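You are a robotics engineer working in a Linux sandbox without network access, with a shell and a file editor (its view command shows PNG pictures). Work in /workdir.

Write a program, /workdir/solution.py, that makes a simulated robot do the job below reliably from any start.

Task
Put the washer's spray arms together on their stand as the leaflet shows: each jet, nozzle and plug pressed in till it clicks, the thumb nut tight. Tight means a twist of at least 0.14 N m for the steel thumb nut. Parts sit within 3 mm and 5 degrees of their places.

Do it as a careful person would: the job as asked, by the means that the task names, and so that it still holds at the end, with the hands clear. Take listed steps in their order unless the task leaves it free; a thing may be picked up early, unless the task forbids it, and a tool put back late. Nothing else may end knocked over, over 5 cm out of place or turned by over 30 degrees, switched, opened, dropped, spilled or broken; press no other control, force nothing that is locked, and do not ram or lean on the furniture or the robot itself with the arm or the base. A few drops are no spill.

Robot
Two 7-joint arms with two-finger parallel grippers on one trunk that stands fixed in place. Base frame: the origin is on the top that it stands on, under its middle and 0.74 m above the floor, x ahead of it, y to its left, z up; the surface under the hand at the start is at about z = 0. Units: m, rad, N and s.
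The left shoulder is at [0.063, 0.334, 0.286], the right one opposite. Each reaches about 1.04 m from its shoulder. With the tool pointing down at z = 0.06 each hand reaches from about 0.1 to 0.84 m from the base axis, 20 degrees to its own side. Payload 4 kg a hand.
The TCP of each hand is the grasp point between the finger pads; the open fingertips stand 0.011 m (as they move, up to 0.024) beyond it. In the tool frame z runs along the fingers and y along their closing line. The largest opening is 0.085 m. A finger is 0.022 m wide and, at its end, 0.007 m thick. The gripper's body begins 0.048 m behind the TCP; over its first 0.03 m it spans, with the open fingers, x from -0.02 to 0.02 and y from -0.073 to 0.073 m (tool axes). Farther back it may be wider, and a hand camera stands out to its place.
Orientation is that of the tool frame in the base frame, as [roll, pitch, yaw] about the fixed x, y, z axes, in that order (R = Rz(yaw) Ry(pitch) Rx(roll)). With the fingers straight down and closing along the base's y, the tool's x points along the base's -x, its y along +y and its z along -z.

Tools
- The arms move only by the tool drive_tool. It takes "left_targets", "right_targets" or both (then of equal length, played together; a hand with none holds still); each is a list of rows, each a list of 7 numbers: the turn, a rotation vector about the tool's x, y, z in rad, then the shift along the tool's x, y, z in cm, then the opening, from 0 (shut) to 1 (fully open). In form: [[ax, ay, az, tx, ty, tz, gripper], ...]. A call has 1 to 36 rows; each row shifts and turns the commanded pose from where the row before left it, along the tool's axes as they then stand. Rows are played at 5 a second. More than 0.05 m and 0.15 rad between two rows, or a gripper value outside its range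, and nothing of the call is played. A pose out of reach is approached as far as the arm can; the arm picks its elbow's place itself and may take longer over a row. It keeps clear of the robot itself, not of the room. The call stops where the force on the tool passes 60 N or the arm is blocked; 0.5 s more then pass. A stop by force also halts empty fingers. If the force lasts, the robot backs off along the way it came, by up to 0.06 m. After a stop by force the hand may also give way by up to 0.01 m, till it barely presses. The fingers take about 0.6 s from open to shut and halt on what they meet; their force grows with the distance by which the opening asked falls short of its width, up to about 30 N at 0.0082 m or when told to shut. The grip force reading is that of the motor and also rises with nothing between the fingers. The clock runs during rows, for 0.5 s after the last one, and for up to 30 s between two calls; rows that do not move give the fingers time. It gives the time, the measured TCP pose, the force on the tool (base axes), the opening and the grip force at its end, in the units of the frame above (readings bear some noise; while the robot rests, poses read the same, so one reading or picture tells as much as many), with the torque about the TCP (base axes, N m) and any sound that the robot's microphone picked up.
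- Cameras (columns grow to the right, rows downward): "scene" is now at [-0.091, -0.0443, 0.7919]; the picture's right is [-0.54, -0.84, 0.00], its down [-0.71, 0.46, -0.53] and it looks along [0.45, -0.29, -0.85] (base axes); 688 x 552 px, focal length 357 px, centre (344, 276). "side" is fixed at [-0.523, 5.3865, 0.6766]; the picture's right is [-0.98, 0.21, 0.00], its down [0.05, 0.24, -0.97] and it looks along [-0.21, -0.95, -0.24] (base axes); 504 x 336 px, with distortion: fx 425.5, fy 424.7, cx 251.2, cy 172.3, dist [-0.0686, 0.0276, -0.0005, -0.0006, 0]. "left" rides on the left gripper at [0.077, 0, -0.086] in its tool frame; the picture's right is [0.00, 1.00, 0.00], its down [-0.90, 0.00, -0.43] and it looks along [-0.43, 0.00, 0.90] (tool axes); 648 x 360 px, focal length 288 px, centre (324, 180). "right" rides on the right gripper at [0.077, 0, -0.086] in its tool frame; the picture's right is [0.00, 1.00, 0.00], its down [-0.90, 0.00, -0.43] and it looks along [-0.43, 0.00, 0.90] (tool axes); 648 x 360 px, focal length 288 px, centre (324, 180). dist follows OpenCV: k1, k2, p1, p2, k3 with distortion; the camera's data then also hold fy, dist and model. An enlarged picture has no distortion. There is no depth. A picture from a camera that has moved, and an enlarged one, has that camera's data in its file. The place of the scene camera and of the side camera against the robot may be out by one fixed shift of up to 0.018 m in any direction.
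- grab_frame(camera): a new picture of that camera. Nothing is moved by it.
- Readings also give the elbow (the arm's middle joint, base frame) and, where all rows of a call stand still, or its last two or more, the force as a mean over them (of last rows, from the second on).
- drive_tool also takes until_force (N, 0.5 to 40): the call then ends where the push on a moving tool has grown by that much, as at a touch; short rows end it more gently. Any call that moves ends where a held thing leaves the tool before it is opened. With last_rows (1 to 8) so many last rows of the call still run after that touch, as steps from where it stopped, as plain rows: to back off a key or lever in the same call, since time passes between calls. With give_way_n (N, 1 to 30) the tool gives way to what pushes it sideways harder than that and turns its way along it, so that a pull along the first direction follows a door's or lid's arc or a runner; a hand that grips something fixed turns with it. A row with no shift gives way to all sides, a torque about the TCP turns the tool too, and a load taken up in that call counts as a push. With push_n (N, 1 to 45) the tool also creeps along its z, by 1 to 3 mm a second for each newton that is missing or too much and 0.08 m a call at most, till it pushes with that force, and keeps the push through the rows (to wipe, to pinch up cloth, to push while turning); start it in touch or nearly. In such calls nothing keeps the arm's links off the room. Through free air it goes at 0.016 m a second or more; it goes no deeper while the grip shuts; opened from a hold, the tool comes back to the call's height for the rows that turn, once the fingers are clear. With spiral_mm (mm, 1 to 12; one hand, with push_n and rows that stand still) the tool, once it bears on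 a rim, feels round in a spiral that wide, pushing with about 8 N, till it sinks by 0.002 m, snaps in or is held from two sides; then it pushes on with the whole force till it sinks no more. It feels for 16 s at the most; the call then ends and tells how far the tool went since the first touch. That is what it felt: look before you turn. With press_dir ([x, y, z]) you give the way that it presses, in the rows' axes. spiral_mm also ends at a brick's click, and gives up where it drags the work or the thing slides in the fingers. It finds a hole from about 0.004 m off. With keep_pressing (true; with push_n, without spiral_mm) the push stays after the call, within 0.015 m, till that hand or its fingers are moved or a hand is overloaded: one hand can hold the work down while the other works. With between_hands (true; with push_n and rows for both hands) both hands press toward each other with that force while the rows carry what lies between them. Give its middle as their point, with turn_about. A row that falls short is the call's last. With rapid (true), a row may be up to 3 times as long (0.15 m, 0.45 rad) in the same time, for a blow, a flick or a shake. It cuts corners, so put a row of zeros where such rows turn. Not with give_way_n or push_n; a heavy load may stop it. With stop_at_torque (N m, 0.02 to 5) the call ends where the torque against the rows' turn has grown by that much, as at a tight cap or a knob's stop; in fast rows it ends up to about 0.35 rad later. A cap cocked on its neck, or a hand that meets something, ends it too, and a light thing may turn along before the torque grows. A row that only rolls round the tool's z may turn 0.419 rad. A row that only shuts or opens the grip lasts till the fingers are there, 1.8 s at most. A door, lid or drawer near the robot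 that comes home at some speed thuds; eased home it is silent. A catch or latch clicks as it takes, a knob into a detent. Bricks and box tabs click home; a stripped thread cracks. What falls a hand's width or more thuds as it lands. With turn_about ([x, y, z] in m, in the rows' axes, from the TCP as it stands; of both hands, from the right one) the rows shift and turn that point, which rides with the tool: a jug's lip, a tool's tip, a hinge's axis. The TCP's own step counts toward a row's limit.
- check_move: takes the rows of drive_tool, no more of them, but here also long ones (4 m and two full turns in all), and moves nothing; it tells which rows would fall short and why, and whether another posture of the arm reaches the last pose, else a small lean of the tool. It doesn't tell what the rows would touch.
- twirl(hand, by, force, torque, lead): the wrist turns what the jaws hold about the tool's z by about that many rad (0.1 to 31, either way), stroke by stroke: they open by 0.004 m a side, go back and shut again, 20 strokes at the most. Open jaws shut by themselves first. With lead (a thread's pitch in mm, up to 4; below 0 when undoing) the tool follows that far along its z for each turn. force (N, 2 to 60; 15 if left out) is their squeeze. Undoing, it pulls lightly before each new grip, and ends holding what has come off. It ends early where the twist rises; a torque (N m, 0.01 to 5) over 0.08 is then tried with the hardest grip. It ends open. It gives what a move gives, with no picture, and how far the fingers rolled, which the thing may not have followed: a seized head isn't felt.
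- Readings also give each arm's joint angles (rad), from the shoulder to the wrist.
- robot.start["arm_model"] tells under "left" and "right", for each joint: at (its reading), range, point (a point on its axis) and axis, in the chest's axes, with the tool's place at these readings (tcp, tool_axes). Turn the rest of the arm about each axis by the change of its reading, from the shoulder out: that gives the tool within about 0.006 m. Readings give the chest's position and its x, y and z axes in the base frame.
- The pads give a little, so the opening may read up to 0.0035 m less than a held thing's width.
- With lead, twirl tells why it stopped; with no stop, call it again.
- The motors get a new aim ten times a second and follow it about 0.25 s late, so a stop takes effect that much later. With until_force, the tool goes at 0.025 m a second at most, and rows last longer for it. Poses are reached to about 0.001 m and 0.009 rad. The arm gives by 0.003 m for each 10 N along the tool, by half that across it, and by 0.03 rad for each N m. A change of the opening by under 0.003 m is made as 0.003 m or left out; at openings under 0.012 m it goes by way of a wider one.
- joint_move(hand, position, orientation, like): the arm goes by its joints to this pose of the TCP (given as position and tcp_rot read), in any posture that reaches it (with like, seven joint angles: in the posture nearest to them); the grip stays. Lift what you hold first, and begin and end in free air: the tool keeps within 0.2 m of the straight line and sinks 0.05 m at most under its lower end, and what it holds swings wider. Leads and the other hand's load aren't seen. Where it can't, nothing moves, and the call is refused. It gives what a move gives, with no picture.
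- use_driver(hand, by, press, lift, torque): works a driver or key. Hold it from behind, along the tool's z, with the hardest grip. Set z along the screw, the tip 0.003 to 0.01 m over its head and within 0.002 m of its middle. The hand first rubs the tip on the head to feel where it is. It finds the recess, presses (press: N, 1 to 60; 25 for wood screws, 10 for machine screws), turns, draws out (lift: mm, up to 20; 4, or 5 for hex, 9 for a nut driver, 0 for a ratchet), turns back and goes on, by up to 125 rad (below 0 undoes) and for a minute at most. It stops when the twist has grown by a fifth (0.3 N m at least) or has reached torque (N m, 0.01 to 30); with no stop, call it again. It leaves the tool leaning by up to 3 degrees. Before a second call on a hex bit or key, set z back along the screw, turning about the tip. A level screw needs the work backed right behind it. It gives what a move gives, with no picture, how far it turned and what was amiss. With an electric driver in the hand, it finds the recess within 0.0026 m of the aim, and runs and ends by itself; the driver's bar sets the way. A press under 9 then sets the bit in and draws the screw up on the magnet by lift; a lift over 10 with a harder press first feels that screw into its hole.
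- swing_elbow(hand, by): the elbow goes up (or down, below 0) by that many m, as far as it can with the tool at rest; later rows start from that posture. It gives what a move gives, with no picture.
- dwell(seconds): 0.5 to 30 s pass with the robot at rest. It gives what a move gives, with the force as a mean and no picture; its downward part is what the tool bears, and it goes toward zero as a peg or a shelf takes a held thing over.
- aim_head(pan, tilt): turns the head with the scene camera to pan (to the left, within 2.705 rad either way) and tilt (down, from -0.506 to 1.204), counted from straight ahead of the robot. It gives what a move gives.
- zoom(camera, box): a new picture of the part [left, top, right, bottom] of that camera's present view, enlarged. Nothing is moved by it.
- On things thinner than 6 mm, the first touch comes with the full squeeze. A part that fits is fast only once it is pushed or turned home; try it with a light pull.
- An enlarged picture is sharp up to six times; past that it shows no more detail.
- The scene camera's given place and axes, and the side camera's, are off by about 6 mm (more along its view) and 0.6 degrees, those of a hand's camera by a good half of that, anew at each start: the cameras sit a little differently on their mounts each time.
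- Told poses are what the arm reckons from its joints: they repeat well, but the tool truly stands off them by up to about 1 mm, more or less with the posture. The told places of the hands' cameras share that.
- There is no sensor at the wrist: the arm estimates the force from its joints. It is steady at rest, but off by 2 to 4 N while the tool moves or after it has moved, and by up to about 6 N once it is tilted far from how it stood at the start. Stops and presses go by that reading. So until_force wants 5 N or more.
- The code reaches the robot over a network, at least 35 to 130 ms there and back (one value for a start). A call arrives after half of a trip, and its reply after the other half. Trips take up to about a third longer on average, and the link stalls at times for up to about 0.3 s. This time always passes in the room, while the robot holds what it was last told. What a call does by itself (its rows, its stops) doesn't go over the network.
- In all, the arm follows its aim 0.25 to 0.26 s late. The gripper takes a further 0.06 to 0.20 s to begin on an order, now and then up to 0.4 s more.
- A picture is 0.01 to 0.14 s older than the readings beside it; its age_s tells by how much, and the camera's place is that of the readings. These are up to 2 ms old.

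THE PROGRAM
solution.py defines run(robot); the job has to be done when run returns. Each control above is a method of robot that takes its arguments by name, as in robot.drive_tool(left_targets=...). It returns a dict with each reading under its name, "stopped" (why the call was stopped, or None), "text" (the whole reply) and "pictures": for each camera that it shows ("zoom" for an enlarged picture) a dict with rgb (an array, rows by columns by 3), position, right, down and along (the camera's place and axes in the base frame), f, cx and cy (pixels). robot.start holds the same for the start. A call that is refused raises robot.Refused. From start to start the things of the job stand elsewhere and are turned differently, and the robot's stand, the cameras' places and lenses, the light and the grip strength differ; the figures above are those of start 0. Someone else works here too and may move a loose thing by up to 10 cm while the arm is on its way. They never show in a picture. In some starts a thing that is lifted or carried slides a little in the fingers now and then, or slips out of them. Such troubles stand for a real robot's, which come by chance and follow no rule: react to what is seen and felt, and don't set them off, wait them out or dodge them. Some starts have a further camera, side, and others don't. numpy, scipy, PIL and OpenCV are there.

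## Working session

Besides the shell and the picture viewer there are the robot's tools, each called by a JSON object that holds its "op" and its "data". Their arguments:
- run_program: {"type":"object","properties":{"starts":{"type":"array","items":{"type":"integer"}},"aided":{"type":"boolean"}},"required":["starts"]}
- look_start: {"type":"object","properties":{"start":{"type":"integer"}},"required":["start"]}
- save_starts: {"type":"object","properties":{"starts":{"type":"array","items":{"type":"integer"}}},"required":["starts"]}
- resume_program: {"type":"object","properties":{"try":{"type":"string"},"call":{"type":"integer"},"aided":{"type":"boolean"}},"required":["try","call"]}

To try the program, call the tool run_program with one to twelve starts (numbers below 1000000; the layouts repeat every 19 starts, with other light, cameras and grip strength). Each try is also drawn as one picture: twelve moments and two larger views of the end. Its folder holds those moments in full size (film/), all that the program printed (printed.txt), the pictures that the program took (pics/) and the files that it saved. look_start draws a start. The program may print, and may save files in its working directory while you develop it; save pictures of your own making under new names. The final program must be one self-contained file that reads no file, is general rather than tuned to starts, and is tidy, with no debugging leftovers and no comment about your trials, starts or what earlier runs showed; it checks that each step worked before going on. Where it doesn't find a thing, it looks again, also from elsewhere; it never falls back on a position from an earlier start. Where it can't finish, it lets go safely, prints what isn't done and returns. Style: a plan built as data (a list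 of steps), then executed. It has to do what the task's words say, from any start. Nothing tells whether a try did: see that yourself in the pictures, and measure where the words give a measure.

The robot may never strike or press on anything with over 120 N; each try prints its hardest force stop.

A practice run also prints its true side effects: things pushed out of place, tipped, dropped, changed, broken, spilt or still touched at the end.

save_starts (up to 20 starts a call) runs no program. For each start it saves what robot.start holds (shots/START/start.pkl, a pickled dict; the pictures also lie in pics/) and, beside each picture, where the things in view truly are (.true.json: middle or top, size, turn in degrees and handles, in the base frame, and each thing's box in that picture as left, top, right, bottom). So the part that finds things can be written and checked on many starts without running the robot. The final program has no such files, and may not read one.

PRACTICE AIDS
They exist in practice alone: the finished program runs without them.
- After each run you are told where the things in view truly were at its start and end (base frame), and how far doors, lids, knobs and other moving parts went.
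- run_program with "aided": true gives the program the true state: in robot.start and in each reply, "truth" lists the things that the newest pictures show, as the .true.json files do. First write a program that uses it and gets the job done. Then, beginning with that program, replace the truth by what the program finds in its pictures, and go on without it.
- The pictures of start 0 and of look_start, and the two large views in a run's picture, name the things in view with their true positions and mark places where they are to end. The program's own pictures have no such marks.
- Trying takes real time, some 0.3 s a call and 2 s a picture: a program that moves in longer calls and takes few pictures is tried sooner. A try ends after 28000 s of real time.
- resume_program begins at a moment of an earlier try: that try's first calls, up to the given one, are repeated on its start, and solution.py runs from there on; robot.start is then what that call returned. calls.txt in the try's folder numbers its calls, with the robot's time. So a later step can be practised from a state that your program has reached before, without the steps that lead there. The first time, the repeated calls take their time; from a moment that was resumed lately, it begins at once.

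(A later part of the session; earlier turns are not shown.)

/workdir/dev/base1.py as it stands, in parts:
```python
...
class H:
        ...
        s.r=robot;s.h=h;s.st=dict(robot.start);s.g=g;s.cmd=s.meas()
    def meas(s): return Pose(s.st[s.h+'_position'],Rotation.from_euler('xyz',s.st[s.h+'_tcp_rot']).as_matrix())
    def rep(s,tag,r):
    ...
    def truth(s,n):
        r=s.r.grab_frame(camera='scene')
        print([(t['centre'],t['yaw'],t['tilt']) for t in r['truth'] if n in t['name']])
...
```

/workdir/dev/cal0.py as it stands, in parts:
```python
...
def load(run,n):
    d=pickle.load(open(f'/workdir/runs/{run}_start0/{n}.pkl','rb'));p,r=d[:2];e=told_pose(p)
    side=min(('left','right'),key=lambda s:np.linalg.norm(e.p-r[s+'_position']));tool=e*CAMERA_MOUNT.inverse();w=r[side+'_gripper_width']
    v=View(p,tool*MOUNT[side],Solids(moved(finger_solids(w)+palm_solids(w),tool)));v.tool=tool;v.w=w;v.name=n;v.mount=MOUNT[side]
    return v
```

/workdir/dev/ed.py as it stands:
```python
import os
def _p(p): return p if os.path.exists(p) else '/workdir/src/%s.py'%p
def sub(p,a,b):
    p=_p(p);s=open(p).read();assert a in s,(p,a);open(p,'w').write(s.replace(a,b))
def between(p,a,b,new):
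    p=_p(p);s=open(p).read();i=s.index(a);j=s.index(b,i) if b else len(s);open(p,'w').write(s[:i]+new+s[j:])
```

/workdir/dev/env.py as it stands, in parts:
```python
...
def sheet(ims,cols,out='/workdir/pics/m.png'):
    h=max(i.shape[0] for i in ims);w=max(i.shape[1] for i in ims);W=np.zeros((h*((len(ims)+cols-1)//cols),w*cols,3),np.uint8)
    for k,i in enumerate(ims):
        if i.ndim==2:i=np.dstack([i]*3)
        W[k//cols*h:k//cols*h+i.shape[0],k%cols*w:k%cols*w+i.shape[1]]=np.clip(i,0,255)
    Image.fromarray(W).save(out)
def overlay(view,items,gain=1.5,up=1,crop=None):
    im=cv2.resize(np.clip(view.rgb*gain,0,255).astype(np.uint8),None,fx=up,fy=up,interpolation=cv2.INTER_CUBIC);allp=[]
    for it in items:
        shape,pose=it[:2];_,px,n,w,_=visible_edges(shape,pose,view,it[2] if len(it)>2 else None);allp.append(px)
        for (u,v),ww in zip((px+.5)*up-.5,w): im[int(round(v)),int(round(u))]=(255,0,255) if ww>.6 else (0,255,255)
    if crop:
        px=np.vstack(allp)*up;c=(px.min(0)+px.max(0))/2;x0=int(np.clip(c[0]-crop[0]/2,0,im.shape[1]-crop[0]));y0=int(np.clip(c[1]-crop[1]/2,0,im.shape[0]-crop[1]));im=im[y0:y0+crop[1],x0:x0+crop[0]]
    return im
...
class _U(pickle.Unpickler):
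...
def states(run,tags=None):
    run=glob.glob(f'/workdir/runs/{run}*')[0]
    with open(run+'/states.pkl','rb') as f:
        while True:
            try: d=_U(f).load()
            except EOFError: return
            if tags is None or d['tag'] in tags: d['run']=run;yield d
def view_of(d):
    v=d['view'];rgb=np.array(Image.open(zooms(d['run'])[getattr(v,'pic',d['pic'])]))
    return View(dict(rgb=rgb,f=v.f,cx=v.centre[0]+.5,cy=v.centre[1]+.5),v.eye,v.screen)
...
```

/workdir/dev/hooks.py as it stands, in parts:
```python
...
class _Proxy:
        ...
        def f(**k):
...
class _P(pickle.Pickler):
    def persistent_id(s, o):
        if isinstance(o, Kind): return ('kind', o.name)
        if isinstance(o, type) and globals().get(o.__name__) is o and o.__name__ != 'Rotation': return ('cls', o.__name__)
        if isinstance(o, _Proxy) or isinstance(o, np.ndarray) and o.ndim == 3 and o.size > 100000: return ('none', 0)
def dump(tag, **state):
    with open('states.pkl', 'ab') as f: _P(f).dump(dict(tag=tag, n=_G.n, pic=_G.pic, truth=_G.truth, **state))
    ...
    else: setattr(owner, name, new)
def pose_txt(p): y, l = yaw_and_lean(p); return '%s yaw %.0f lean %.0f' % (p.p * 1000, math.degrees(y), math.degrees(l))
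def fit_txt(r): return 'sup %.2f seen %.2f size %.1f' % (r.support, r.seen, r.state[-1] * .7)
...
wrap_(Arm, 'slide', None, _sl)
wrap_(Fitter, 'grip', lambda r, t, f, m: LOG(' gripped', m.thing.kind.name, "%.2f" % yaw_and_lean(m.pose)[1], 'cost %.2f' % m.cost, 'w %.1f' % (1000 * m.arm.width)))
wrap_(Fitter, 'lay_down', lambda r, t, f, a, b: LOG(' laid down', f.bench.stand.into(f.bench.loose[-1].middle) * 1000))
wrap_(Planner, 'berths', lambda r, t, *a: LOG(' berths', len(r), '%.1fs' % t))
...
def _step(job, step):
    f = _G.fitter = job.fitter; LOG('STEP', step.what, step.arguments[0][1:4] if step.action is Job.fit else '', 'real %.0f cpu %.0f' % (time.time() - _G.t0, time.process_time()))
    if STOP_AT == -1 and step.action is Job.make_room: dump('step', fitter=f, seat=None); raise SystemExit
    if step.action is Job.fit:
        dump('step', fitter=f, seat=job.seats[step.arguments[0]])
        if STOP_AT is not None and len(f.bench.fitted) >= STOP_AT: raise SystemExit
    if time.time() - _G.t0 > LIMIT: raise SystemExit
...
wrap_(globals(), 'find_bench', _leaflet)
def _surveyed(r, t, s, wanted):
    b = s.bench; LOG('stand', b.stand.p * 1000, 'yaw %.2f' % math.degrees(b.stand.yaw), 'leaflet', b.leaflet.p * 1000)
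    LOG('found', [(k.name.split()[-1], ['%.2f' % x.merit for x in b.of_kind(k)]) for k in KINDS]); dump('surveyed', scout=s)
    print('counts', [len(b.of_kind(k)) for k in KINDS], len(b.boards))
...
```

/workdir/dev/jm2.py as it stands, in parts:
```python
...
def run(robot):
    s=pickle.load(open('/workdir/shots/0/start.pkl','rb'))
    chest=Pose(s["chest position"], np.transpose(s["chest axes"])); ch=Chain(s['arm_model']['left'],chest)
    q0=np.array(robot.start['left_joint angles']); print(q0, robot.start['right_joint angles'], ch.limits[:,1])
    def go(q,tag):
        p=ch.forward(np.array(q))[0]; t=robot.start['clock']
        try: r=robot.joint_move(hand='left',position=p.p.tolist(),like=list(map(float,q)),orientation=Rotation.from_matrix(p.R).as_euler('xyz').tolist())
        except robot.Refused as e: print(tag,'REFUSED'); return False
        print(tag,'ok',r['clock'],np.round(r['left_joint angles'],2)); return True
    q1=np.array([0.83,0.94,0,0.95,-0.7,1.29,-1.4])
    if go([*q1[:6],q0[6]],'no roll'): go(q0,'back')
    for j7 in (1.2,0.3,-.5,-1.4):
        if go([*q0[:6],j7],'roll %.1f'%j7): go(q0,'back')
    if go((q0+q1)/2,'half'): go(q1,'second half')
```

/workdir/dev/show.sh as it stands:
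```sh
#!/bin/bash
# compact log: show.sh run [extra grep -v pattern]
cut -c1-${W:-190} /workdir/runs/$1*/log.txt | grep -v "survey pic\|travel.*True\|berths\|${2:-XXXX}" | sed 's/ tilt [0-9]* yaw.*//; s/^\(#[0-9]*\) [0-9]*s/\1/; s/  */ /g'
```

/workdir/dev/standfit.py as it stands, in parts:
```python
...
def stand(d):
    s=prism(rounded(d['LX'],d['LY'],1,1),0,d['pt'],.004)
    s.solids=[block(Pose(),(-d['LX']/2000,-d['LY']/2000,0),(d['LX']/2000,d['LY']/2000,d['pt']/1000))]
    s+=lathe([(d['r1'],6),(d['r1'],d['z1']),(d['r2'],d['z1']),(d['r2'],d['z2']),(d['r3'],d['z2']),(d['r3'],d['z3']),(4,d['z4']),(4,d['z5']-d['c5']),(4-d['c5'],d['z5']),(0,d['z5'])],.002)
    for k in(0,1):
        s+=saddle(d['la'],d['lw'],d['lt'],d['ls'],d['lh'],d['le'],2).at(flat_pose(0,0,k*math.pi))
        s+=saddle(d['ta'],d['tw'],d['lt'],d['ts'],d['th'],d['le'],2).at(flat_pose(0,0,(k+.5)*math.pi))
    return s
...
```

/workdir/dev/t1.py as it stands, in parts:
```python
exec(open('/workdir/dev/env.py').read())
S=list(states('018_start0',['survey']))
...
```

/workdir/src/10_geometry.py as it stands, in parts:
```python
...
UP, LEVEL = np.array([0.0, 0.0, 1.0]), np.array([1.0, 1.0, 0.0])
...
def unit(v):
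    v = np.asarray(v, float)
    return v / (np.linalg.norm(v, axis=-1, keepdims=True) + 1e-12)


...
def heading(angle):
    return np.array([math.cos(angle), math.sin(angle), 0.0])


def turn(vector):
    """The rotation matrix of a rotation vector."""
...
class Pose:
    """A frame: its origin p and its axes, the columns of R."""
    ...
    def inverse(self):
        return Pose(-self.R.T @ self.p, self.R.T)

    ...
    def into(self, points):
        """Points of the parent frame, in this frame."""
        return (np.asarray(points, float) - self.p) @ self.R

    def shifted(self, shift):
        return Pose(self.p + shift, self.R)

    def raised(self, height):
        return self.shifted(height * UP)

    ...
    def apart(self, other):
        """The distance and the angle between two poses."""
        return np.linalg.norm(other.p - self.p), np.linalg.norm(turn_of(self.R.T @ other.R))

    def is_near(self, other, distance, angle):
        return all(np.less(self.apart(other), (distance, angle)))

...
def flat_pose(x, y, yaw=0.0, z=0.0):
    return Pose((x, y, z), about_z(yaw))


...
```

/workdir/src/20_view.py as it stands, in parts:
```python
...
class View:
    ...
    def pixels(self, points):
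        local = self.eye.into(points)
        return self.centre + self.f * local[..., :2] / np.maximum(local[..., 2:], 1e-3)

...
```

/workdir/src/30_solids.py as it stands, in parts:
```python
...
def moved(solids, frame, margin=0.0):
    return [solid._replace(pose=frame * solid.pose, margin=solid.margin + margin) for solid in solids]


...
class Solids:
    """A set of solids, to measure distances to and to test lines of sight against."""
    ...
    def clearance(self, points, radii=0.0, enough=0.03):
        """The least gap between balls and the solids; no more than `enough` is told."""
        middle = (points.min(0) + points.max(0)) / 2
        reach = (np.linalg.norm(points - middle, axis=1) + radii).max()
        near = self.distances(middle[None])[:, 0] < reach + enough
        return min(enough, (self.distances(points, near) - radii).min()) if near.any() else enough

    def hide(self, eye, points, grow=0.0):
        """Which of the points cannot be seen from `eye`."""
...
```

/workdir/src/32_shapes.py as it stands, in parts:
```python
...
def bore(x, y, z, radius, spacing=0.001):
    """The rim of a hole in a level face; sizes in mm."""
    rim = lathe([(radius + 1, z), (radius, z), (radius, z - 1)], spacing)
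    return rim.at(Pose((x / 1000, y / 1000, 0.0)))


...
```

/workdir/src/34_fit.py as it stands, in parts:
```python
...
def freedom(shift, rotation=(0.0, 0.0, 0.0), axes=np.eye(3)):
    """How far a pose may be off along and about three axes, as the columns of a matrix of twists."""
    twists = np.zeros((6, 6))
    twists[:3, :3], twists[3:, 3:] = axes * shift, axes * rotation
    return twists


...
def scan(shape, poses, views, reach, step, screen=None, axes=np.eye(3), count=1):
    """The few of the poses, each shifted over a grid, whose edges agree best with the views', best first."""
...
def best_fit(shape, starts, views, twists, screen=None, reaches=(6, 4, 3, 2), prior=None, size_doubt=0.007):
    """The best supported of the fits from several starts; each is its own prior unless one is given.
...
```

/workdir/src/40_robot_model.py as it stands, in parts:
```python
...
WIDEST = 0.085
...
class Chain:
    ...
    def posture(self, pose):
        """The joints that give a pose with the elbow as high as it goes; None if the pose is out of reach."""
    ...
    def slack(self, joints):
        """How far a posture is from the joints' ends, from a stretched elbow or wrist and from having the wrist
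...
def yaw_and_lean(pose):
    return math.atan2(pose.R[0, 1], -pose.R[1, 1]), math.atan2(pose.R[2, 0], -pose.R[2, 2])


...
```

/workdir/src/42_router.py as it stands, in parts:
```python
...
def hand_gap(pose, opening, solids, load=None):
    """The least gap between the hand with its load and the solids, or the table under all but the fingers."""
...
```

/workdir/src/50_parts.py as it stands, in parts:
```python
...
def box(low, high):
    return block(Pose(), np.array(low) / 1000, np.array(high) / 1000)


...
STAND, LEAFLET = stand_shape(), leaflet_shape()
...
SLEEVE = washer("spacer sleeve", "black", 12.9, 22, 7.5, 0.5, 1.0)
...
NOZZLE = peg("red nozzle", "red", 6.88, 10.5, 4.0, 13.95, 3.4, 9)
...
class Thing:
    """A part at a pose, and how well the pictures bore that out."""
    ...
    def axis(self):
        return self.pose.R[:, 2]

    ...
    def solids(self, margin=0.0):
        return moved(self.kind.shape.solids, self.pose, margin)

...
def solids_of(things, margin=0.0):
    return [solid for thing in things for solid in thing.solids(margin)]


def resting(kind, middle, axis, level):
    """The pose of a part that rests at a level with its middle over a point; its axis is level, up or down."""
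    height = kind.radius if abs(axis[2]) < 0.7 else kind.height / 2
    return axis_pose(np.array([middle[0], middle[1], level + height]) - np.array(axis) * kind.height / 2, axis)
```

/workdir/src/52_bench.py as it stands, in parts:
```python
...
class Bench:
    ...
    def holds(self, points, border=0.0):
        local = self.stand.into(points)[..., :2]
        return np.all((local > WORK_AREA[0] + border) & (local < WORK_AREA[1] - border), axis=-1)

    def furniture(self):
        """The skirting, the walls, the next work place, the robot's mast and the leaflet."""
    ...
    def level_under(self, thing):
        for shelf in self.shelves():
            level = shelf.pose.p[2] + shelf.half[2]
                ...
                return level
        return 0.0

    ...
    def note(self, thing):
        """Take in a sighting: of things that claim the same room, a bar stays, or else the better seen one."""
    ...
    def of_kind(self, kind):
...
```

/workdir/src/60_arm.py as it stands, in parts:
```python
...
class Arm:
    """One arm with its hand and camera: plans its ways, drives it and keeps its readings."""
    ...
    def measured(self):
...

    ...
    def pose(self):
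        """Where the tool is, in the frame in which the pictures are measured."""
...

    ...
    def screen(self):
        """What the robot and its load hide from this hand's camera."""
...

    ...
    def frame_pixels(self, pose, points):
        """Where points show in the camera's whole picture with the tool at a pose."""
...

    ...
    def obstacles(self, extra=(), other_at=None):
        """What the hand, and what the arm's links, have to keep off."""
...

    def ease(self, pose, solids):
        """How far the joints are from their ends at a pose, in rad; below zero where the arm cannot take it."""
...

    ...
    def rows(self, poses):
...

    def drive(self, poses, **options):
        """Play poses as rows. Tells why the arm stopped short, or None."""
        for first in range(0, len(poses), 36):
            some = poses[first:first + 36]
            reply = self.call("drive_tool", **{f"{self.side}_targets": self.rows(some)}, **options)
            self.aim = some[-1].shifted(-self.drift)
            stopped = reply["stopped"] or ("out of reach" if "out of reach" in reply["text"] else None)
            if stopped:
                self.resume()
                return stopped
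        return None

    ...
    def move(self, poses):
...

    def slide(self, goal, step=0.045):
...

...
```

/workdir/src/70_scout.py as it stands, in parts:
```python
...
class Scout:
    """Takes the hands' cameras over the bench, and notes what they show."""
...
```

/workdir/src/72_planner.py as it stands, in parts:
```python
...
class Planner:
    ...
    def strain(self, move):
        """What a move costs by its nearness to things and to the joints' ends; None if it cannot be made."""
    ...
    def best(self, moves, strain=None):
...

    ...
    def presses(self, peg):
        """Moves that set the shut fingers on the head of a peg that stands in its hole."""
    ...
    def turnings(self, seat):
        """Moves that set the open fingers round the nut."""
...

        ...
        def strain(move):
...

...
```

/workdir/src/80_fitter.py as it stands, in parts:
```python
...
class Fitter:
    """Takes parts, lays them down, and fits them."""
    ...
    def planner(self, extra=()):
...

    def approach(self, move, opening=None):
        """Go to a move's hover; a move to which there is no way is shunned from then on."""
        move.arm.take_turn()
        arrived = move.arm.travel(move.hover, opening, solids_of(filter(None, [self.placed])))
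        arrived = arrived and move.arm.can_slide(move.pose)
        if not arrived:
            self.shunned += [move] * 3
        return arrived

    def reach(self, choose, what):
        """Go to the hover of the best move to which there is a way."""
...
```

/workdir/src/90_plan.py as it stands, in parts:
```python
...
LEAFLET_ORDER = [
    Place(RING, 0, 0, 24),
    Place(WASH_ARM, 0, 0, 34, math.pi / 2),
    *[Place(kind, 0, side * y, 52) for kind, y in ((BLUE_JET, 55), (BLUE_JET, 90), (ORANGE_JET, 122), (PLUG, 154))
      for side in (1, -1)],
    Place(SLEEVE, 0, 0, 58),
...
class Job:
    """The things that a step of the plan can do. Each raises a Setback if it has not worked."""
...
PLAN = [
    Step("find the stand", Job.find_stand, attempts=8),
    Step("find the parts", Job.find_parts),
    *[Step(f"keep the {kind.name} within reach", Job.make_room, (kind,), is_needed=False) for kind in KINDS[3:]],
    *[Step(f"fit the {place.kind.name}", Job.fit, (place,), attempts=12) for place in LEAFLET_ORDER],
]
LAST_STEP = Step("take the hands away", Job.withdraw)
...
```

```bash
cd /workdir && cat > dev/mock.py <<'E'
# kinematic mock: python3 dev/mock.py layout seed slip move
exec(open('/workdir/dev/env.py').read())
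import builtins,traceback
RUNS={0:'036_start0',**{s:'038_start%d'%s for s in range(1,7)},**{s:'039_start%d'%s for s in range(7,19)}}
layout,seed,P_SLIP,P_MOVE=int(sys.argv[1]),int(sys.argv[2]),float(sys.argv[3]),float(sys.argv[4])
rng=np.random.default_rng(1000*layout+seed)
out=open('/tmp/mock/%d_%d.log'%(layout,seed),'w')
class W: n=0;clock=0;truth=[];bad=[];moved=0;slips=0
def LOG(*a): builtins.print('#%d'%W.n,*a,file=out);out.flush()
def print(*a): LOG('!!',*a);W.bad.append(' '.join(map(str,a)))
def ptxt(p): y,l=yaw_and_lean(p);return '%s yaw %.0f lean %.0f'%(np.round(p.p*1000),math.degrees(y),math.degrees(l))
scout=next(states(RUNS[layout] if layout else '022_start0',('surveyed',)))['scout'];bench,arms=scout.bench,scout.arms
A={a.side:a for a in arms}
def settle(kind,p,lying=None,axis=None,spread=0.):
    for k in range(200):
        q=np.array(p)+(spread+.0005*k)*rng.uniform(-1,1,3)*LEVEL;q[2]=.07
        if kind.form=='peg' or kind is SLEEVE and lying: t=Thing(kind,resting(kind,q,-UP if axis is None and kind.form=='peg' and rng.random()<.08 else heading(rng.uniform(0,7)) if axis is None else axis,0))
        else: t=Thing(kind,flat_pose(*q[:2],rng.uniform(0,7) if axis is None else math.atan2(axis[1],axis[0])))
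        up=Thing(kind,t.pose.raised(.02));t=Thing(kind,t.pose.raised(bench.level_under(up) if kind.form!='bar' else 0))
        with_=bench.loose;bench.loose=W.truth;S=Solids([s._replace(margin=0.) for s in bench.solids()+[a.foot for a in arms]]);bench.loose=with_
        if S.clearance(t.points+.0008*UP)>0 and bench.holds(t.points).all(): return t
    raise SystemExit('no place')
class Robot:
    class Refused(Exception): pass
    def reply(s,a,pose,joints=None,stopped=None):
        W.n+=1;joints=a.chain.posture(pose) if joints is None else joints
        r={'text':'','stopped':stopped,a.side+'_position':pose.p,a.side+'_tcp_rot':Rotation.from_matrix(pose.R).as_euler('xyz'),a.side+'_force':np.zeros(3)}
        if joints is not None: r[a.side+'_joint angles']=joints
        return r
    def slip(s,a,pose):
        if a.load and rng.random()<P_SLIP*(a.measured().apart(pose)[0]>.04):
            p=a.measured().p+rng.random()*(pose.p-a.measured().p);t=settle(a.held.kind,p,rng.random()<.5,(a.pose*a.held.pose).R[:,0] if a.held.kind.form=='bar' else None,.03)
            W.truth.append(t);a.load=None;W.slips+=1;LOG('slip',t.kind.name,bench.stand.into(t.middle));return Pose(p,a.measured().R)
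    def drive_tool(s,**k):
        side='left' if 'left_targets' in k else 'right';a=A[side];pose=a.measured()
        for row in k[side+'_targets']: pose=pose*Pose(np.array(row[3:6])/100,turn(row[:3]))
        W.clock+=.2*len(k[side+'_targets'])+.6
        r=s.reply(a,pose);r[side+'_gripper_width']=max(row[6]*WIDEST,a.load or 0)
        if a.load and a.held is None and row[6]*WIDEST>a.load: a.load=None
        return r
    def joint_move(s,hand,position,orientation,like):
        a=A[hand];pose=Pose(position,Rotation.from_euler('xyz',orientation).as_matrix());W.clock+=np.abs(np.array(like)-a.joints).max()/.35+1
        slipped=s.slip(a,pose)
        if slipped: return s.reply(a,a.measured(),a.joints,'the held thing left the tool')
        return s.reply(a,pose,np.array(like))
    def check_move(s,**k): return {'text':''}
robot=Robot()
for a in arms: a.robot=robot;a.is_calibrated=True;a.load=None;a.drift=np.zeros(3);a.aim=a.measured()
W.truth=[Thing(t.kind,t.pose) for t in bench.loose]
class MV: pass
def look(a,box): v=MV();v.arm,v.pose,v.box,v.screen=a,a.pose,box,a.screen();v.eye=a.pose*a.mount;W.n+=1;return v
Arm.look=look
def sees(v,t,others):
    px=v.arm.frame_pixels(v.pose,t.points);ok=(px>v.box[:2]).all(1)&(px<v.box[2:]).all(1)&(v.eye.into(t.points)[:,2]>0)
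    if ok.mean()<.5: return 0
    S=Solids(v.screen.members+bench.furniture()+moved(STAND.solids[1:],bench.stand)+solids_of(bench.fitted)+solids_of(o for o in others if o is not t))
    return (ok&~S.hide(v.eye.p,t.points+.001*UP)).mean()
def take_in(s,views,focus=None):
    for v in views:
        bench.loose=[t for t in bench.loose if t is not focus and sees(v,t,bench.loose)<(.6 if t.kind.form=='bar' else .85)]
        for t in W.truth:
            if sees(v,t,W.truth)>(.4 if t.kind.form=='bar' else .65):
                n=Thing(t.kind,t.pose.shifted(rng.normal(0,.0003,3)*LEVEL),rng.uniform(.7,.9));n.true=t;bench.note(n)
Scout.take_in=take_in
def nearest(thing): return min((t for t in W.truth if t.kind is thing.kind),key=lambda t:np.linalg.norm(t.middle-thing.middle),default=None)
def patch(owner,name):
    old=getattr(owner,name)
    def deco(f): setattr(owner,name,lambda *a,**k:f(old,*a,**k))
    return deco
@patch(Fitter,'approach')
def _(old,f,move,opening=None):
    if move.thing and not move.arm.held and not move.arm.pose.is_near(move.hover,.05,1) and rng.random()<P_MOVE:
        t=nearest(move.thing)
        if t and not getattr(t,'was_moved',0):
            W.truth.remove(t);n=settle(t.kind,t.middle+rng.uniform(.04,.1)*heading(rng.uniform(0,7)),t.is_lying,t.pose.R[:,0] if t.kind.form=='bar' else None);n.was_moved=1
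            W.truth.append(n);W.moved+=1;LOG('moved',t.kind.name,bench.stand.into(n.middle))
    return old(f,move,opening)
@patch(Arm,'travel')
def _(old,a,goal,*x):
    t=time.process_time();p=a.pose;r=old(a,goal,*x);t=time.process_time()-t
    if not r or t>3: LOG(' travel',a.side,r,ptxt(p),'->',ptxt(goal),a.held and a.held.kind.name,'%.1fs'%t)
    if not r: save('travel',arm=a,goal=goal,x=x)
    return r
@patch(Fitter,'grip')
def _(old,f,move):
    t=nearest(move.thing);a=move.arm
    if t and np.linalg.norm(t.middle-move.thing.middle)<.004: a.load=move.grasp.width
    old(f,move);W.truth.remove(t);a.fresh=True
    LOG(' gripped',t.kind.name,a.side,'cost %.2f'%move.cost,ptxt(move.pose));return a
@patch(Fitter,'lay_down')
def _(old,f,a,b):
    old(f,a,b);t=bench.loose[-1];W.truth.append(Thing(t.kind,t.pose.shifted(rng.normal(0,.001,3)*LEVEL)));LOG(' laid',bench.stand.into(t.middle))
@patch(Fitter,'sweep')
def _(old,f,move):
    t=nearest(move.thing);old(f,move);W.truth.remove(t);W.truth.append(settle(t.kind,t.middle+move.way-.004*unit(move.way),t.is_lying,t.axis));LOG(' swept',move.way)
def sight(f,a,seat,screen=()):
    if a.fresh:
        a.fresh=False;k=seat.kind;s=.04 if k.form=='peg' else .008 if k.form=='washer' else .003;c=Pose(a.held.middle)
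        a.held=Thing(k,(c*Pose(rng.normal(0,.0005,3)*(1,.3,1),turn(rng.normal(0,s,3)))*c.inverse())*a.held.pose)
    return None,seat.pose.shifted(rng.normal(0,.0003,3))
Fitter.sight=sight
Fitter.insert=lambda f,a,move,seat:(a.slide(move.pose),.004)[1]
Fitter.gauge=lambda f,a,seat:(seat.pose,seat.pose,0.)
def press(f,seat):
    def choose(): P=f.planner();return P.best(P.presses(f.placed))
    f.reach(choose,'press');return True
Fitter.press=press
Fitter.tighten=lambda f,seat:bool(f.reach(lambda:f.planner().best(f.planner().turnings(seat)),'turn'))
@patch(Scout,'search')
def _(old,s,kind,count=1,near=None):
    n=W.n;old(s,kind,count,near);LOG(' search',kind.name,count,near,'->',len(bench.of_kind(kind)),W.n-n)
    if near is None: W.bad.append('full search '+kind.name)
class _P(pickle.Pickler):
    def persistent_id(s,o):
        if isinstance(o,Kind): return ('kind',o.name)
        if isinstance(o,(Robot,MV)): return ('none',0)
        if isinstance(o,type) and globals().get(o.__name__) is o and o.__name__!='Rotation': return ('cls',o.__name__)
dumpf=open('/tmp/mock/%d_%d.pkl'%(layout,seed),'wb')
def save(tag,**k): _P(dumpf).dump(dict(tag=tag,n=W.n,fitter=job.fitter,seat=job.seat,truth=W.truth,**k));dumpf.flush()
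job=Job.__new__(Job);job.robot,job.arms,job.scout,job.seat=robot,arms,scout,None;job.fitter=Fitter(bench,arms,scout)
job.seats={p:Thing(p.kind,bench.stand*flat_pose(p.x/1000,p.y/1000,p.yaw,p.z/1000)) for p in LEAFLET_ORDER}
result='OK'
try:
    for step in PLAN[2:]+[LAST_STEP]:
        LOG('STEP',step.what,step.arguments[0][1:4] if step.action is Job.fit else '','cpu %.0f'%time.process_time());n0=-1;ok=False
        for k in range(step.attempts):
            n0=W.n
            try: step.action(job,*step.arguments);ok=True;break
            except Setback as e:
                print(step.what+':',e);save('setback',what=str(e))
                if W.n==n0: break
        if not ok and step.is_needed: result='FAIL '+step.what;break
except Exception: result='CRASH';LOG(traceback.format_exc())
from collections import Counter
bad=Counter(b.split(': ',1)[-1] for b in W.bad if 'left the tool' not in b and 'slipped' not in b)
builtins.print(layout,seed,result,'calls',W.n,'clock %.0f cpu %.0f'%(W.clock,time.process_time()),'slips',W.slips,'moves',W.moved,dict(bad))
E
cat >> dev/env.py <<'E'
def mocked(name):
    with open('/tmp/mock/%s.pkl'%name,'rb') as f:
        while True:
            try: yield _U(f).load()
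            except EOFError: return
def why(P,move):
    arm,(fh,fl)=move.arm,P.obstacles[move.arm]
    if arm.chain.slack(arm.chain.posture(move.pose))<.06: return 'reach'
    if arm.ease(move.pose,fl)<.06: return 'links'
    if hand_gap(move.pose,move.opening,fh)<.0003: return 'hand'
    if arm.ease(move.hover,fl)<.06: return 'uplinks'
    if len(move.watch) and fh.hide(move.hover.out(arm.mount.p),move.watch).any(): return 'view'
    return 'ok' if P.strain(move) is not None else 'gap'
from collections import Counter
def ptxt(p): y,l=yaw_and_lean(p);return '%s yaw %.0f lean %.0f'%(np.round(p.p*1000),math.degrees(y),math.degrees(l))
E
mkdir -p /tmp/mock; export OMP_NUM_THREADS=1 OPENBLAS_NUM_THREADS=1; time (python3 dev/mock.py 5 0 0 0 & python3 dev/mock.py 0 0 0.03 0.1; wait)
```

```text
5 0 FAIL fit the bearing ring calls 117 clock 130 cpu 93 slips 0 moves 0 {'the fingers did not close on the black end plug': 4, 'the fingers did not close on the bearing ring': 12}Traceback (most recent call last):
  File "/workdir/dev/mock.py", line 12, in <module>
    scout=next(states(RUNS[layout] if layout else '022_start0',('surveyed',)))['scout'];bench,arms=scout.bench,scout.arms
          ~~~~^^^^^^^^^^^^^^^^^^^^^^^^^^^^^^^^^^^^^^^^^^^^^^^^^^^^^^^^^^^^^^^^
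StopIteration

real	1m33.843s
user	1m34.367s
sys	0m0.508s
```

```bash
cd /workdir && python3 - <<'E'
exec(open('dev/ed.py').read())
sub('dev/mock.py',"        r=s.reply(a,pose);r[side","        if row[6]==0 and a.pending: a.load,a.pending=a.pending,None\n        r=s.reply(a,pose);r[side")
sub('dev/mock.py',"a.load=None;a.drift","a.load=a.pending=None;a.drift")
sub('dev/mock.py',"<.004: a.load=move.grasp.width","<.004: a.pending=move.grasp.width")
exec(open('dev/env.py').read())
for r in sorted(glob.glob('runs/0[23]*start0')):
    try: print(r,[ (d['tag'],d['n']) for d in states(r[5:],('surveyed','step'))][:2])
    except Exception as e: print(r,repr(e)[:50])
E
```

```text
runs/020_start0 FileNotFoundError(2, 'No such file or directory')
runs/021_start0 [('surveyed', 55), ('step', 108)]
runs/022_start0 [('step', 108), ('step', 130)]
runs/023_start0 [('step', 217)]
runs/024_start0 FileNotFoundError(2, 'No such file or directory')
runs/025_start0 FileNotFoundError(2, 'No such file or directory')
runs/026_start0 [('step', 226)]
runs/027_start0 FileNotFoundError(2, 'No such file or directory')
runs/028_start0 FileNotFoundError(2, 'No such file or directory')
runs/029_start0 FileNotFoundError(2, 'No such file or directory')
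runs/030_start0 [('step', 226), ('step', 297)]
runs/031_start0 FileNotFoundError(2, 'No such file or directory')
runs/032_start0 FileNotFoundError(2, 'No such file or directory')
runs/033_start0 [('step', 226), ('step', 272)]
runs/034_start0 [('step', 226), ('step', 322)]
runs/035_start0 [('step', 858)]
runs/036_start0 [('step', 226), ('step', 277)]
```

```bash
cd /workdir && sed -i "s/'022_start0'/'021_start0'/" dev/mock.py; cat > dev/mocks.sh <<'E'
#!/bin/bash
# mocks.sh seed slip move layouts...
export OMP_NUM_THREADS=1 OPENBLAS_NUM_THREADS=1; s=$1; a=$2; b=$3; shift 3; cd /workdir
printf '%s\n' "$@" | xargs -P2 -I{} sh -c "python3 dev/mock.py {} $s $a $b 2>&1 | tail -3"
E
chmod +x dev/mocks.sh; time dev/mocks.sh 0 0.03 0.1 5 0
```

```text
no place
0 0 OK calls 458 clock 824 cpu 118 slips 2 moves 0 {'full search blue jet': 1}
real	1m58.143s
user	2m37.498s
sys	0m0.399s
```

```bash
cd /workdir && tail -5 /tmp/mock/5_0.log; grep -v "STEP\|gripped" /tmp/mock/0_0.log | head -20; grep STEP /tmp/mock/0_0.log | awk '{print $NF}' | tr '\n' ' '
```

```text
#30 STEP keep the red nozzle within reach  cpu 36
#30 STEP fit the bearing ring (0, 0, 24) cpu 36
#38  gripped bearing ring right cost 0.68 [182. 142.  26.] yaw -30 lean -39
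#45 STEP fit the wash arm (0, 0, 34) cpu 38
#52  gripped wash arm right cost 0.93 [408. 101.  27.] yaw -1 lean -23
#13  laid [ 0.05  -0.2    0.008]
#22 slip red nozzle [ 0.001 -0.186  0.007]
#23 !! keep the red nozzle within reach: the right arm was stopped: the held thing left the tool
#24 !! the red nozzle has slipped from the fingers
#27  search red nozzle 4 [ 0.362 -0.623  0.117] -> 4 3
#39  laid [-0.07  -0.24   0.007]
#54  laid [-0.03  -0.2    0.007]
#150 slip blue jet [0.137 0.312 0.008]
#151 !! fit the blue jet: the left arm was stopped: the held thing left the tool
#152 !! the blue jet has slipped from the fingers
#158  search blue jet 1 [0.513 0.027 0.118] -> 0 6
#161  search blue jet 1 None -> 1 3
#198  laid [-0.07   0.2    0.008]
#226  laid [-0.11   0.2    0.008]
#362  laid [ 0.09  -0.2    0.007]
#395  laid [-0.03  -0.24   0.007]
#440  laid [ 0.17  -0.32   0.008]
1 1 1 1 1 1 9 50 52 54 55 57 59 67 74 85 87 89 92 95 95 96 102 110 112 118 
```

```bash
cd /workdir && grep -h -B1 -A1 "has slipped" runs/03[4-8]*/log.txt | grep search | cut -c1-100; grep -h -B2 "was stopped.*held thing" runs/03[4-8]*/log.txt | grep "gripped\|joint_move" | sed "s/'like.*//" | cut -c1-150; python3 - <<'E'
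exec(open('/workdir/dev/ed.py').read())
sub('/workdir/dev/mock.py',"for k in range(200):","for k in range(1000):")
E
(time dev/mocks.sh 0 0.02 0.1 $(seq 1 18)) > /tmp/mock/all0.txt 2>&1 &
```

```text
#390 656s  search brass bush 1 [ 0.4 -0.9  0. ]
#405 682s  search brass bush 1 [ 0.5 -0.7  0.1]
#419 711s  search brass bush 1 [ 0.5 -0.8  0. ]
#82 225s  search wash arm 1 [ 0.4 -0.1  0.1]
#1119 1788s  search thumb nut 1 [ 0.5 -0.3  0.1]
#51 178s  search blue jet 4 [0.4 0.  0.1]
#441 736s  search orange jet 1 [ 0.5 -0.2  0.1]
#930 1450s  search red nozzle 2 [0.5 0.1 0. ]
#715 1220s  search rinse arm 1 [0.4 0.1 0.1]
#384 642s  search orange jet 2 [ 0.4 -0.3  0.1]
#764 1168s  search red nozzle 3 [ 0.3 -0.5  0.1]
#641 1067s  gripped rinse arm (0.0, -0.4) cost 1.43 w 24.0
#642 1069s >> joint_move {'hand': 'right', 'position': [0.23612544664354504, -0.5714941298983657, 0.3007837979282365], 
#785 1282s  gripped red nozzle (0.9,) cost 0.00 w 13.6
#787 1288s >> joint_move {'hand': 'right', 'position': [0.48953044242428273, -0.4333517582414045, 0.3557028906970151], 
#388 654s  gripped brass bush (0.0,) cost 0.14 w 25.5
#389 655s >> joint_move {'hand': 'right', 'position': [0.37390052974297416, -0.4496552926724839, 0.1635089344937223], 
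#403 678s  gripped brass bush (0.0,) cost 0.13 w 27.3
#404 681s >> joint_move {'hand': 'right', 'position': [0.3739554199019479, -0.4498652294900142, 0.1636400164486619], 
#81 224s >> joint_move {'hand': 'left', 'position': [0.36689152139109726, 0.08939036948220942, 0.19933533638689802], 
#1117 1786s  gripped thumb nut (0.0,) cost 0.33 w 30.0
#1118 1788s >> joint_move {'hand': 'right', 'position': [0.5162676639906297, -0.2940433202109393, 0.09252092011098507], 
#48 173s  gripped blue jet None cost 2.80 w 25.2
#50 177s >> joint_move {'hand': 'left', 'position': [0.39263726547006733, 0.048512357779636035, 0.06058220295439115], 
#438 730s  gripped orange jet (0.9,) cost 0.00 w 16.8
#440 735s >> joint_move {'hand': 'right', 'position': [0.45371985649926383, -0.21501268377004973, 0.11787356237445962], 
#713 1217s  gripped rinse arm (0.0, 0.0) cost 0.19 w 24.0
#714 1219s >> joint_move {'hand': 'right', 'position': [0.38371699075336396, 0.08963693291235526, 0.09142222067316855], 
#380 634s  gripped orange jet (0.9,) cost 0.00 w 16.8
#383 641s >> joint_move {'hand': 'right', 'position': [0.3788941608323002, -0.34485191438675267, 0.1301968699757382], 
#761 1158s  gripped red nozzle (0.9,) cost 0.43 w 14.0
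#763 1167s >> joint_move {'hand': 'right', 'position': [0.3265971096687188, -0.43442151675205004, 0.17314428450928374], 
```

```bash
cd /workdir; for s in $(seq 7 18); do tail -1 runs/039_start$s/log.txt | tr '\n' ';'; stat -c %y runs/039_start$s/log.txt | cut -c12-19; done; W=200 dev/show.sh 038_start2 "seat pic" | awk -F'[# ]' '($2>705 && $2<729) || ($2>880 && $2<932)' | cut -c1-180;  W=200 dev/show.sh 038_start1 "seat pic" | awk -F'[# ]' '($2>355 && $2<384)' | cut -c1-180; W=200 dev/show.sh 038_start6 "seat pic" | awk -F'[# ]' '($2>160 && $2<195)' | cut -c1-180
```

```text
#33 95s END real 262 cpu 46;00:25:23
#32 100s END real 273 cpu 44;00:25:28
#33 119s END real 302 cpu 48;00:26:24
#53 189s END real 360 cpu 89;00:28:42
#54 181s END real 371 cpu 84;00:27:42
#27 75s END real 241 cpu 35;00:25:29
#34 115s END real 255 cpu 52;00:26:56
#36 112s END real 244 cpu 44;00:26:39
#32 97s END real 237 cpu 46;00:26:37
#37 132s END real 327 cpu 60;00:26:21
#35 103s END real 287 cpu 44;00:26:15
#38 106s END real 282 cpu 46;00:25:39
#707 hold pic 90 sup 0.66 seen 0.86 size 0.0 moved [-0.6 -0.2 -0.4] [-0.4 -0.1 0.3] 
#714 bear left 1.1:0 1.5:1 1.5:2 1.4:5
#715 hold pic 91 sup 0.68 seen 0.87 size -0.0 moved [-0.1 -0. -0.1] [ 0.5 -0.3 -0.4] 
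#715 sound -3.7312015764204634 [-0. -3.7 3.7]
#726 bear left 1.2:0 2.2:0 2.6:1 3.0:2 4.1:4 4.5:6 4.8:7 6.1:9 7.0:11 7.2:14
#727 hold pic 92 sup 0.60 seen 0.80 size 1.0 moved [-1.3 0.1 -0.5] [ 0.1 12.7 -0.1] 
#727 stuck False
#727 lowered height None
#728 !! fit the red nozzle: the red nozzle does not go in
#881 bear left 0.8:0 0.9:0 1.2:2 1.2:4
#882 hold pic 108 sup 0.64 seen 1.00 size -0.2 moved [-0.1 -0.1 -0.1] [ 0.6 -0.2 -0.5] 
#882 sound -3.498826777214346 [ 2. -2.7 3.5]
#893 bear left 0.7:0 1.4:0 2.4:2 2.8:2 3.7:4 4.7:4 5.8:6(1.5,-0.5) 5.8:9(1.4,-0.5) 6.0:11(1.4,-0.5) 6.2:13(1.5,-0.4)
#894 hold pic 109 sup 0.71 seen 0.70 size -0.1 moved [-0.3 -0.3 -0.2] [ 1. -4. -0.8] 
#894 stuck True
#894 lowered height 4.3
#901 seated pic 110 sup 0.17 seen 0.83 size -1.0 height 4.4 tilt 2.7 
#908 feel short 0.5 F [0.3 0.7 1.5] w 25.9
#910 gripped red nozzle None cost 1.23 w 13.9
#910 !! fit the red nozzle: the red nozzle has keeled over
#916 feel short 0.2 F [-1.4 2. 1.1] w 13.9
#918 laid down [ 90. 200. 6.9]
#927 feel short 0.6 F [-2.2 0.2 1.9] w 26.4
#929 >> drive_tool {} ['stopped in row 2 (right hand): the held thing left the tool; the commanded pose is now the measured one']
#929 !! fit the red nozzle: the right arm was stopped: stopped in row 2 (right hand): the held thing left the tool; the commanded pose is now the measured one
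#930 !! the red nozzle has slipped from the fingers
#930 search red nozzle 2 [0.5 0.1 0. ]
#357 hold pic 62 sup 0.71 seen 0.88 size -0.0 moved [-0.9 -0.1 -0.6] [-0. -0.3 0. ] 
#364 bear left 0.9:0 1.2:1 1.2:2 1.2:5
#365 hold pic 63 sup 0.68 seen 0.91 size -0.0 moved [-0. 0.1 -0. ] [-0.1 -0.2 0.1] 
#365 sound -3.7886075445957723 [-4.3 -1.6 3.4]
#370 bear left 1.4:1 1.4:1 1.5:3 1.6:6
#371 hold pic 64 sup 0.64 seen 0.90 size 0.2 moved [0.1 0. 0.2] [ 0. 0.3 -0. ] 
#371 sound 0.23852013490529783 [-0. -0.9 3.6]
#376 bear left 1.2:0 1.2:1 1.3:2 1.2:5
#377 hold pic 65 sup 0.64 seen 0.94 size 0.3 moved [-0. 0. 0.1] [-0. -0.3 0. ] 
#377 sound -0.6895985031459565 [-0.9 -0.5 3.5]
#381 bear left 1.2:0 1.2:2 1.3:6
#382 hold pic 66 sup 0.61 seen 0.88 size 0.4 moved [-0. -0.1 0.2] [ 0.1 0.3 -0.1] 
#382 sound 1.4016917681731849 [ 1.3 -0.6 2.4]
#382 lowered height None
#383 !! fit the blue jet: the blue jet does not go in
#161 hold pic 33 sup 0.65 seen 1.00 size 0.1 moved [0. 0. 0.] [-0.1 0.1 0.1] 
#161 sound -3.556124416291183 [-2.3 3.2 1. ]
#172 bear left 0.1:0 1.0:0 2.0:0 2.3:1 3.1:2 3.7:4 4.4:5 5.6:7 6.1:9 6.7:12
#173 hold pic 34 sup 0.59 seen 0.81 size -0.0 moved [-0.3 -0. -0.2] [ 0.1 -0.9 -0.1] 
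#173 stuck True
#173 lowered height 4.8
#180 seated pic 35 sup 0.00 seen 0.00 size 0.0 height -1.2 tilt 0.0 
#180 !! fit the blue jet: the blue jet does not show in its place
#188 seated pic 36 sup 0.93 seen 0.73 size 0.5 height 5.4 tilt 0.5 
```

```bash
cd /workdir && grep "seat pic" runs/038_start1/log.txt | awk -F'[# ]' '($2>345 && $2<384)' | cut -c1-120; python3 - <<'E'
exec(open('dev/env.py').read())
ims=[]
H=[d for d in states('038_start1',('hold','seat')) if d['pic'] in (63,64,65,66)]
for h,s in zip(H[::2],H[1::2]):
    v=view_of(h);seat=s['seat'];shown=s['result'].pose
    print(ptxt(h['arm'].pose),s['bench'].stand.into(seat.pose.p),h['arm'].force)
    im=overlay(v,[(h['arm'].held.kind.shape,h['arm'].pose*h['result'].pose),(bore(0,0,0,4.65),shown)],gain=1.3,up=1)
    ims.append(im)
sheet(ims,2)
E
```

```text
#357 679s   seat pic 62 sup 0.64 seen 0.13 size -0.3 shift [-1.6  0.   0.9] yaw 0.89
#365 684s   seat pic 63 sup 0.65 seen 0.11 size -0.3 shift [-2.2 -0.2  1.5] yaw -0.19
#371 689s   seat pic 64 sup 0.68 seen 0.11 size -0.6 shift [-2.3  0.2  1.6] yaw -0.40
#377 693s   seat pic 65 sup 0.68 seen 0.10 size -0.5 shift [-3.3  0.3  1.6] yaw -1.34
#382 697s   seat pic 66 sup 0.71 seen 0.11 size -0.5 shift [-2.3  0.2  1.3] yaw 0.21
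[ 383. -224.   84.] yaw 75 lean -38 [-0.    -0.09   0.052] [-0.6 -0.6  4. ]
[ 378. -225.   84.] yaw 75 lean -38 [-0.    -0.09   0.052] [ 0.3 -0.6  5.5]
[ 378. -225.   84.] yaw 75 lean -38 [-0.    -0.09   0.052] [-0.4 -1.3  5.2]
[ 376. -226.   84.] yaw 75 lean -38 [-0.    -0.09   0.052] [-1.1 -0.6  5.9]
```

View /workdir/pics/m.png

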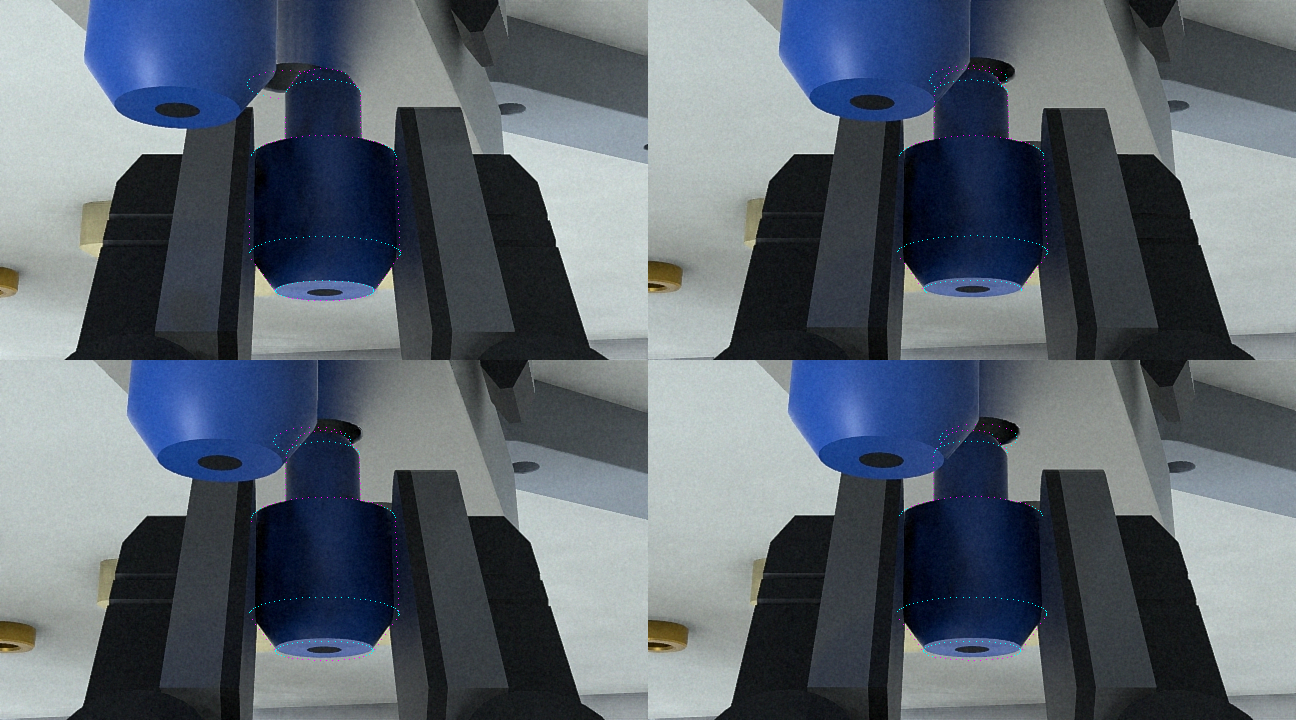

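```bash
cd /workdir && cat > /tmp/h.py <<'E'
exec(open('dev/env.py').read())
def measure_hole(bench,view,seat,shown):
    rim=bore(0,0,0,4.65 if seat.kind is not NOZZLE else 3.7,0.0004)
    screen=Solids(moved(STAND.solids,bench.stand)+solids_of(t for t in bench.fitted+bench.loose if t.kind.form!='bar'))
    starts=[shown]+scan(rim,[shown],[view],(.003,.003,0),.0004,screen,count=2)
    return best_fit(rim,starts,[view],freedom((.002,.002,0)),screen,(6,4,3,2),shown,0.02)
ims=[];rows=[]
for run in ('038_start1','038_start2','038_start5','038_start6'):
    log=open('runs/%s/log.txt'%run).read().split('\n')
    H=[d for d in states(run,('hold','seat'))]
    for h,s in zip(H,H[1:]):
        if h['tag']!='hold' or s['tag']!='seat' or s['seat'].kind.form!='peg': continue
        i=[k for k,l in enumerate(log) if 'seat pic %d '%s['pic'] in l][0]
        if ' sound' not in log[i+1]: continue
        nxt=[l for l in log[i+2:i+12] if 'bear' in l or 'stuck' in l]
        v=view_of(s);shown=s['result'].pose;r=measure_hole(s['bench'],v,s['seat'],shown)
        d=(r.pose.p-shown.p)*1000
        print(run[-1],s['pic'],s['seat'].kind.name[:4],'sup %.2f seen %.2f'%(r.support,r.seen),np.round(d[:2],1),'sz %.1f'%r.state[-1],len(nxt[0].split())-4,nxt[0].split()[-1],nxt[1].split()[-1] if 'stuck' in nxt[1] else 'RIM')
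        rows.append((np.linalg.norm(d),v,shown,r.pose,s['seat']))
rows.sort(key=lambda r:-r[0])
for _,v,a,b,seat in rows[:12]:
    rim=bore(0,0,0,4.65 if seat.kind is not NOZZLE else 3.7,0.0004);im=np.clip(v.rgb*1.4,0,255).astype(np.uint8)
    for p,c in ((a,(255,255,0)),(b,(0,255,0))):
        for u,w in v.pixels(p.out(rim.creases[:,0])): im[int(np.clip(round(w),0,359)),int(np.clip(round(u),0,647))]=c
    u,w=v.pixels(b.p);x0=int(np.clip(u-110,0,428));y0=int(np.clip(w-70,0,220));ims.append(cv2.resize(im[y0:y0+140,x0:x0+220],None,fx=1.5,fy=1.5))
sheet(ims,4)
E
python3 /tmp/h.py
```

```text
1 44 blue sup 0.77 seen 0.76 [ 0.  -0.1] sz -0.8 9 7.3:12 True
1 49 blue sup 0.82 seen 0.75 [ 0.1 -0.1] sz -1.0 9 7.5:12 True
1 56 blue sup 0.75 seen 0.75 [ 0.  -0.1] sz -1.3 8 6.8:13 True
1 63 blue sup 0.57 seen 0.61 [1.3 1.9] sz -2.1 4 1.6:6 RIM
1 64 blue sup 0.92 seen 0.36 [1.4 2. ] sz -0.4 4 1.2:5 RIMTraceback (most recent call last):
  File "/tmp/h.py", line 18, in <module>
    print(run[-1],s['pic'],s['seat'].kind.name[:4],'sup %.2f seen %.2f'%(r.support,r.seen),np.round(d[:2],1),'sz %.1f'%r.state[-1],len(nxt[0].split())-4,nxt[0].split()[-1],nxt[1].split()[-1] if 'stuck' in nxt[1] else 'RIM')
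                                                                                                                                                                                                             ~~~^^^
IndexError: list index out of range
```

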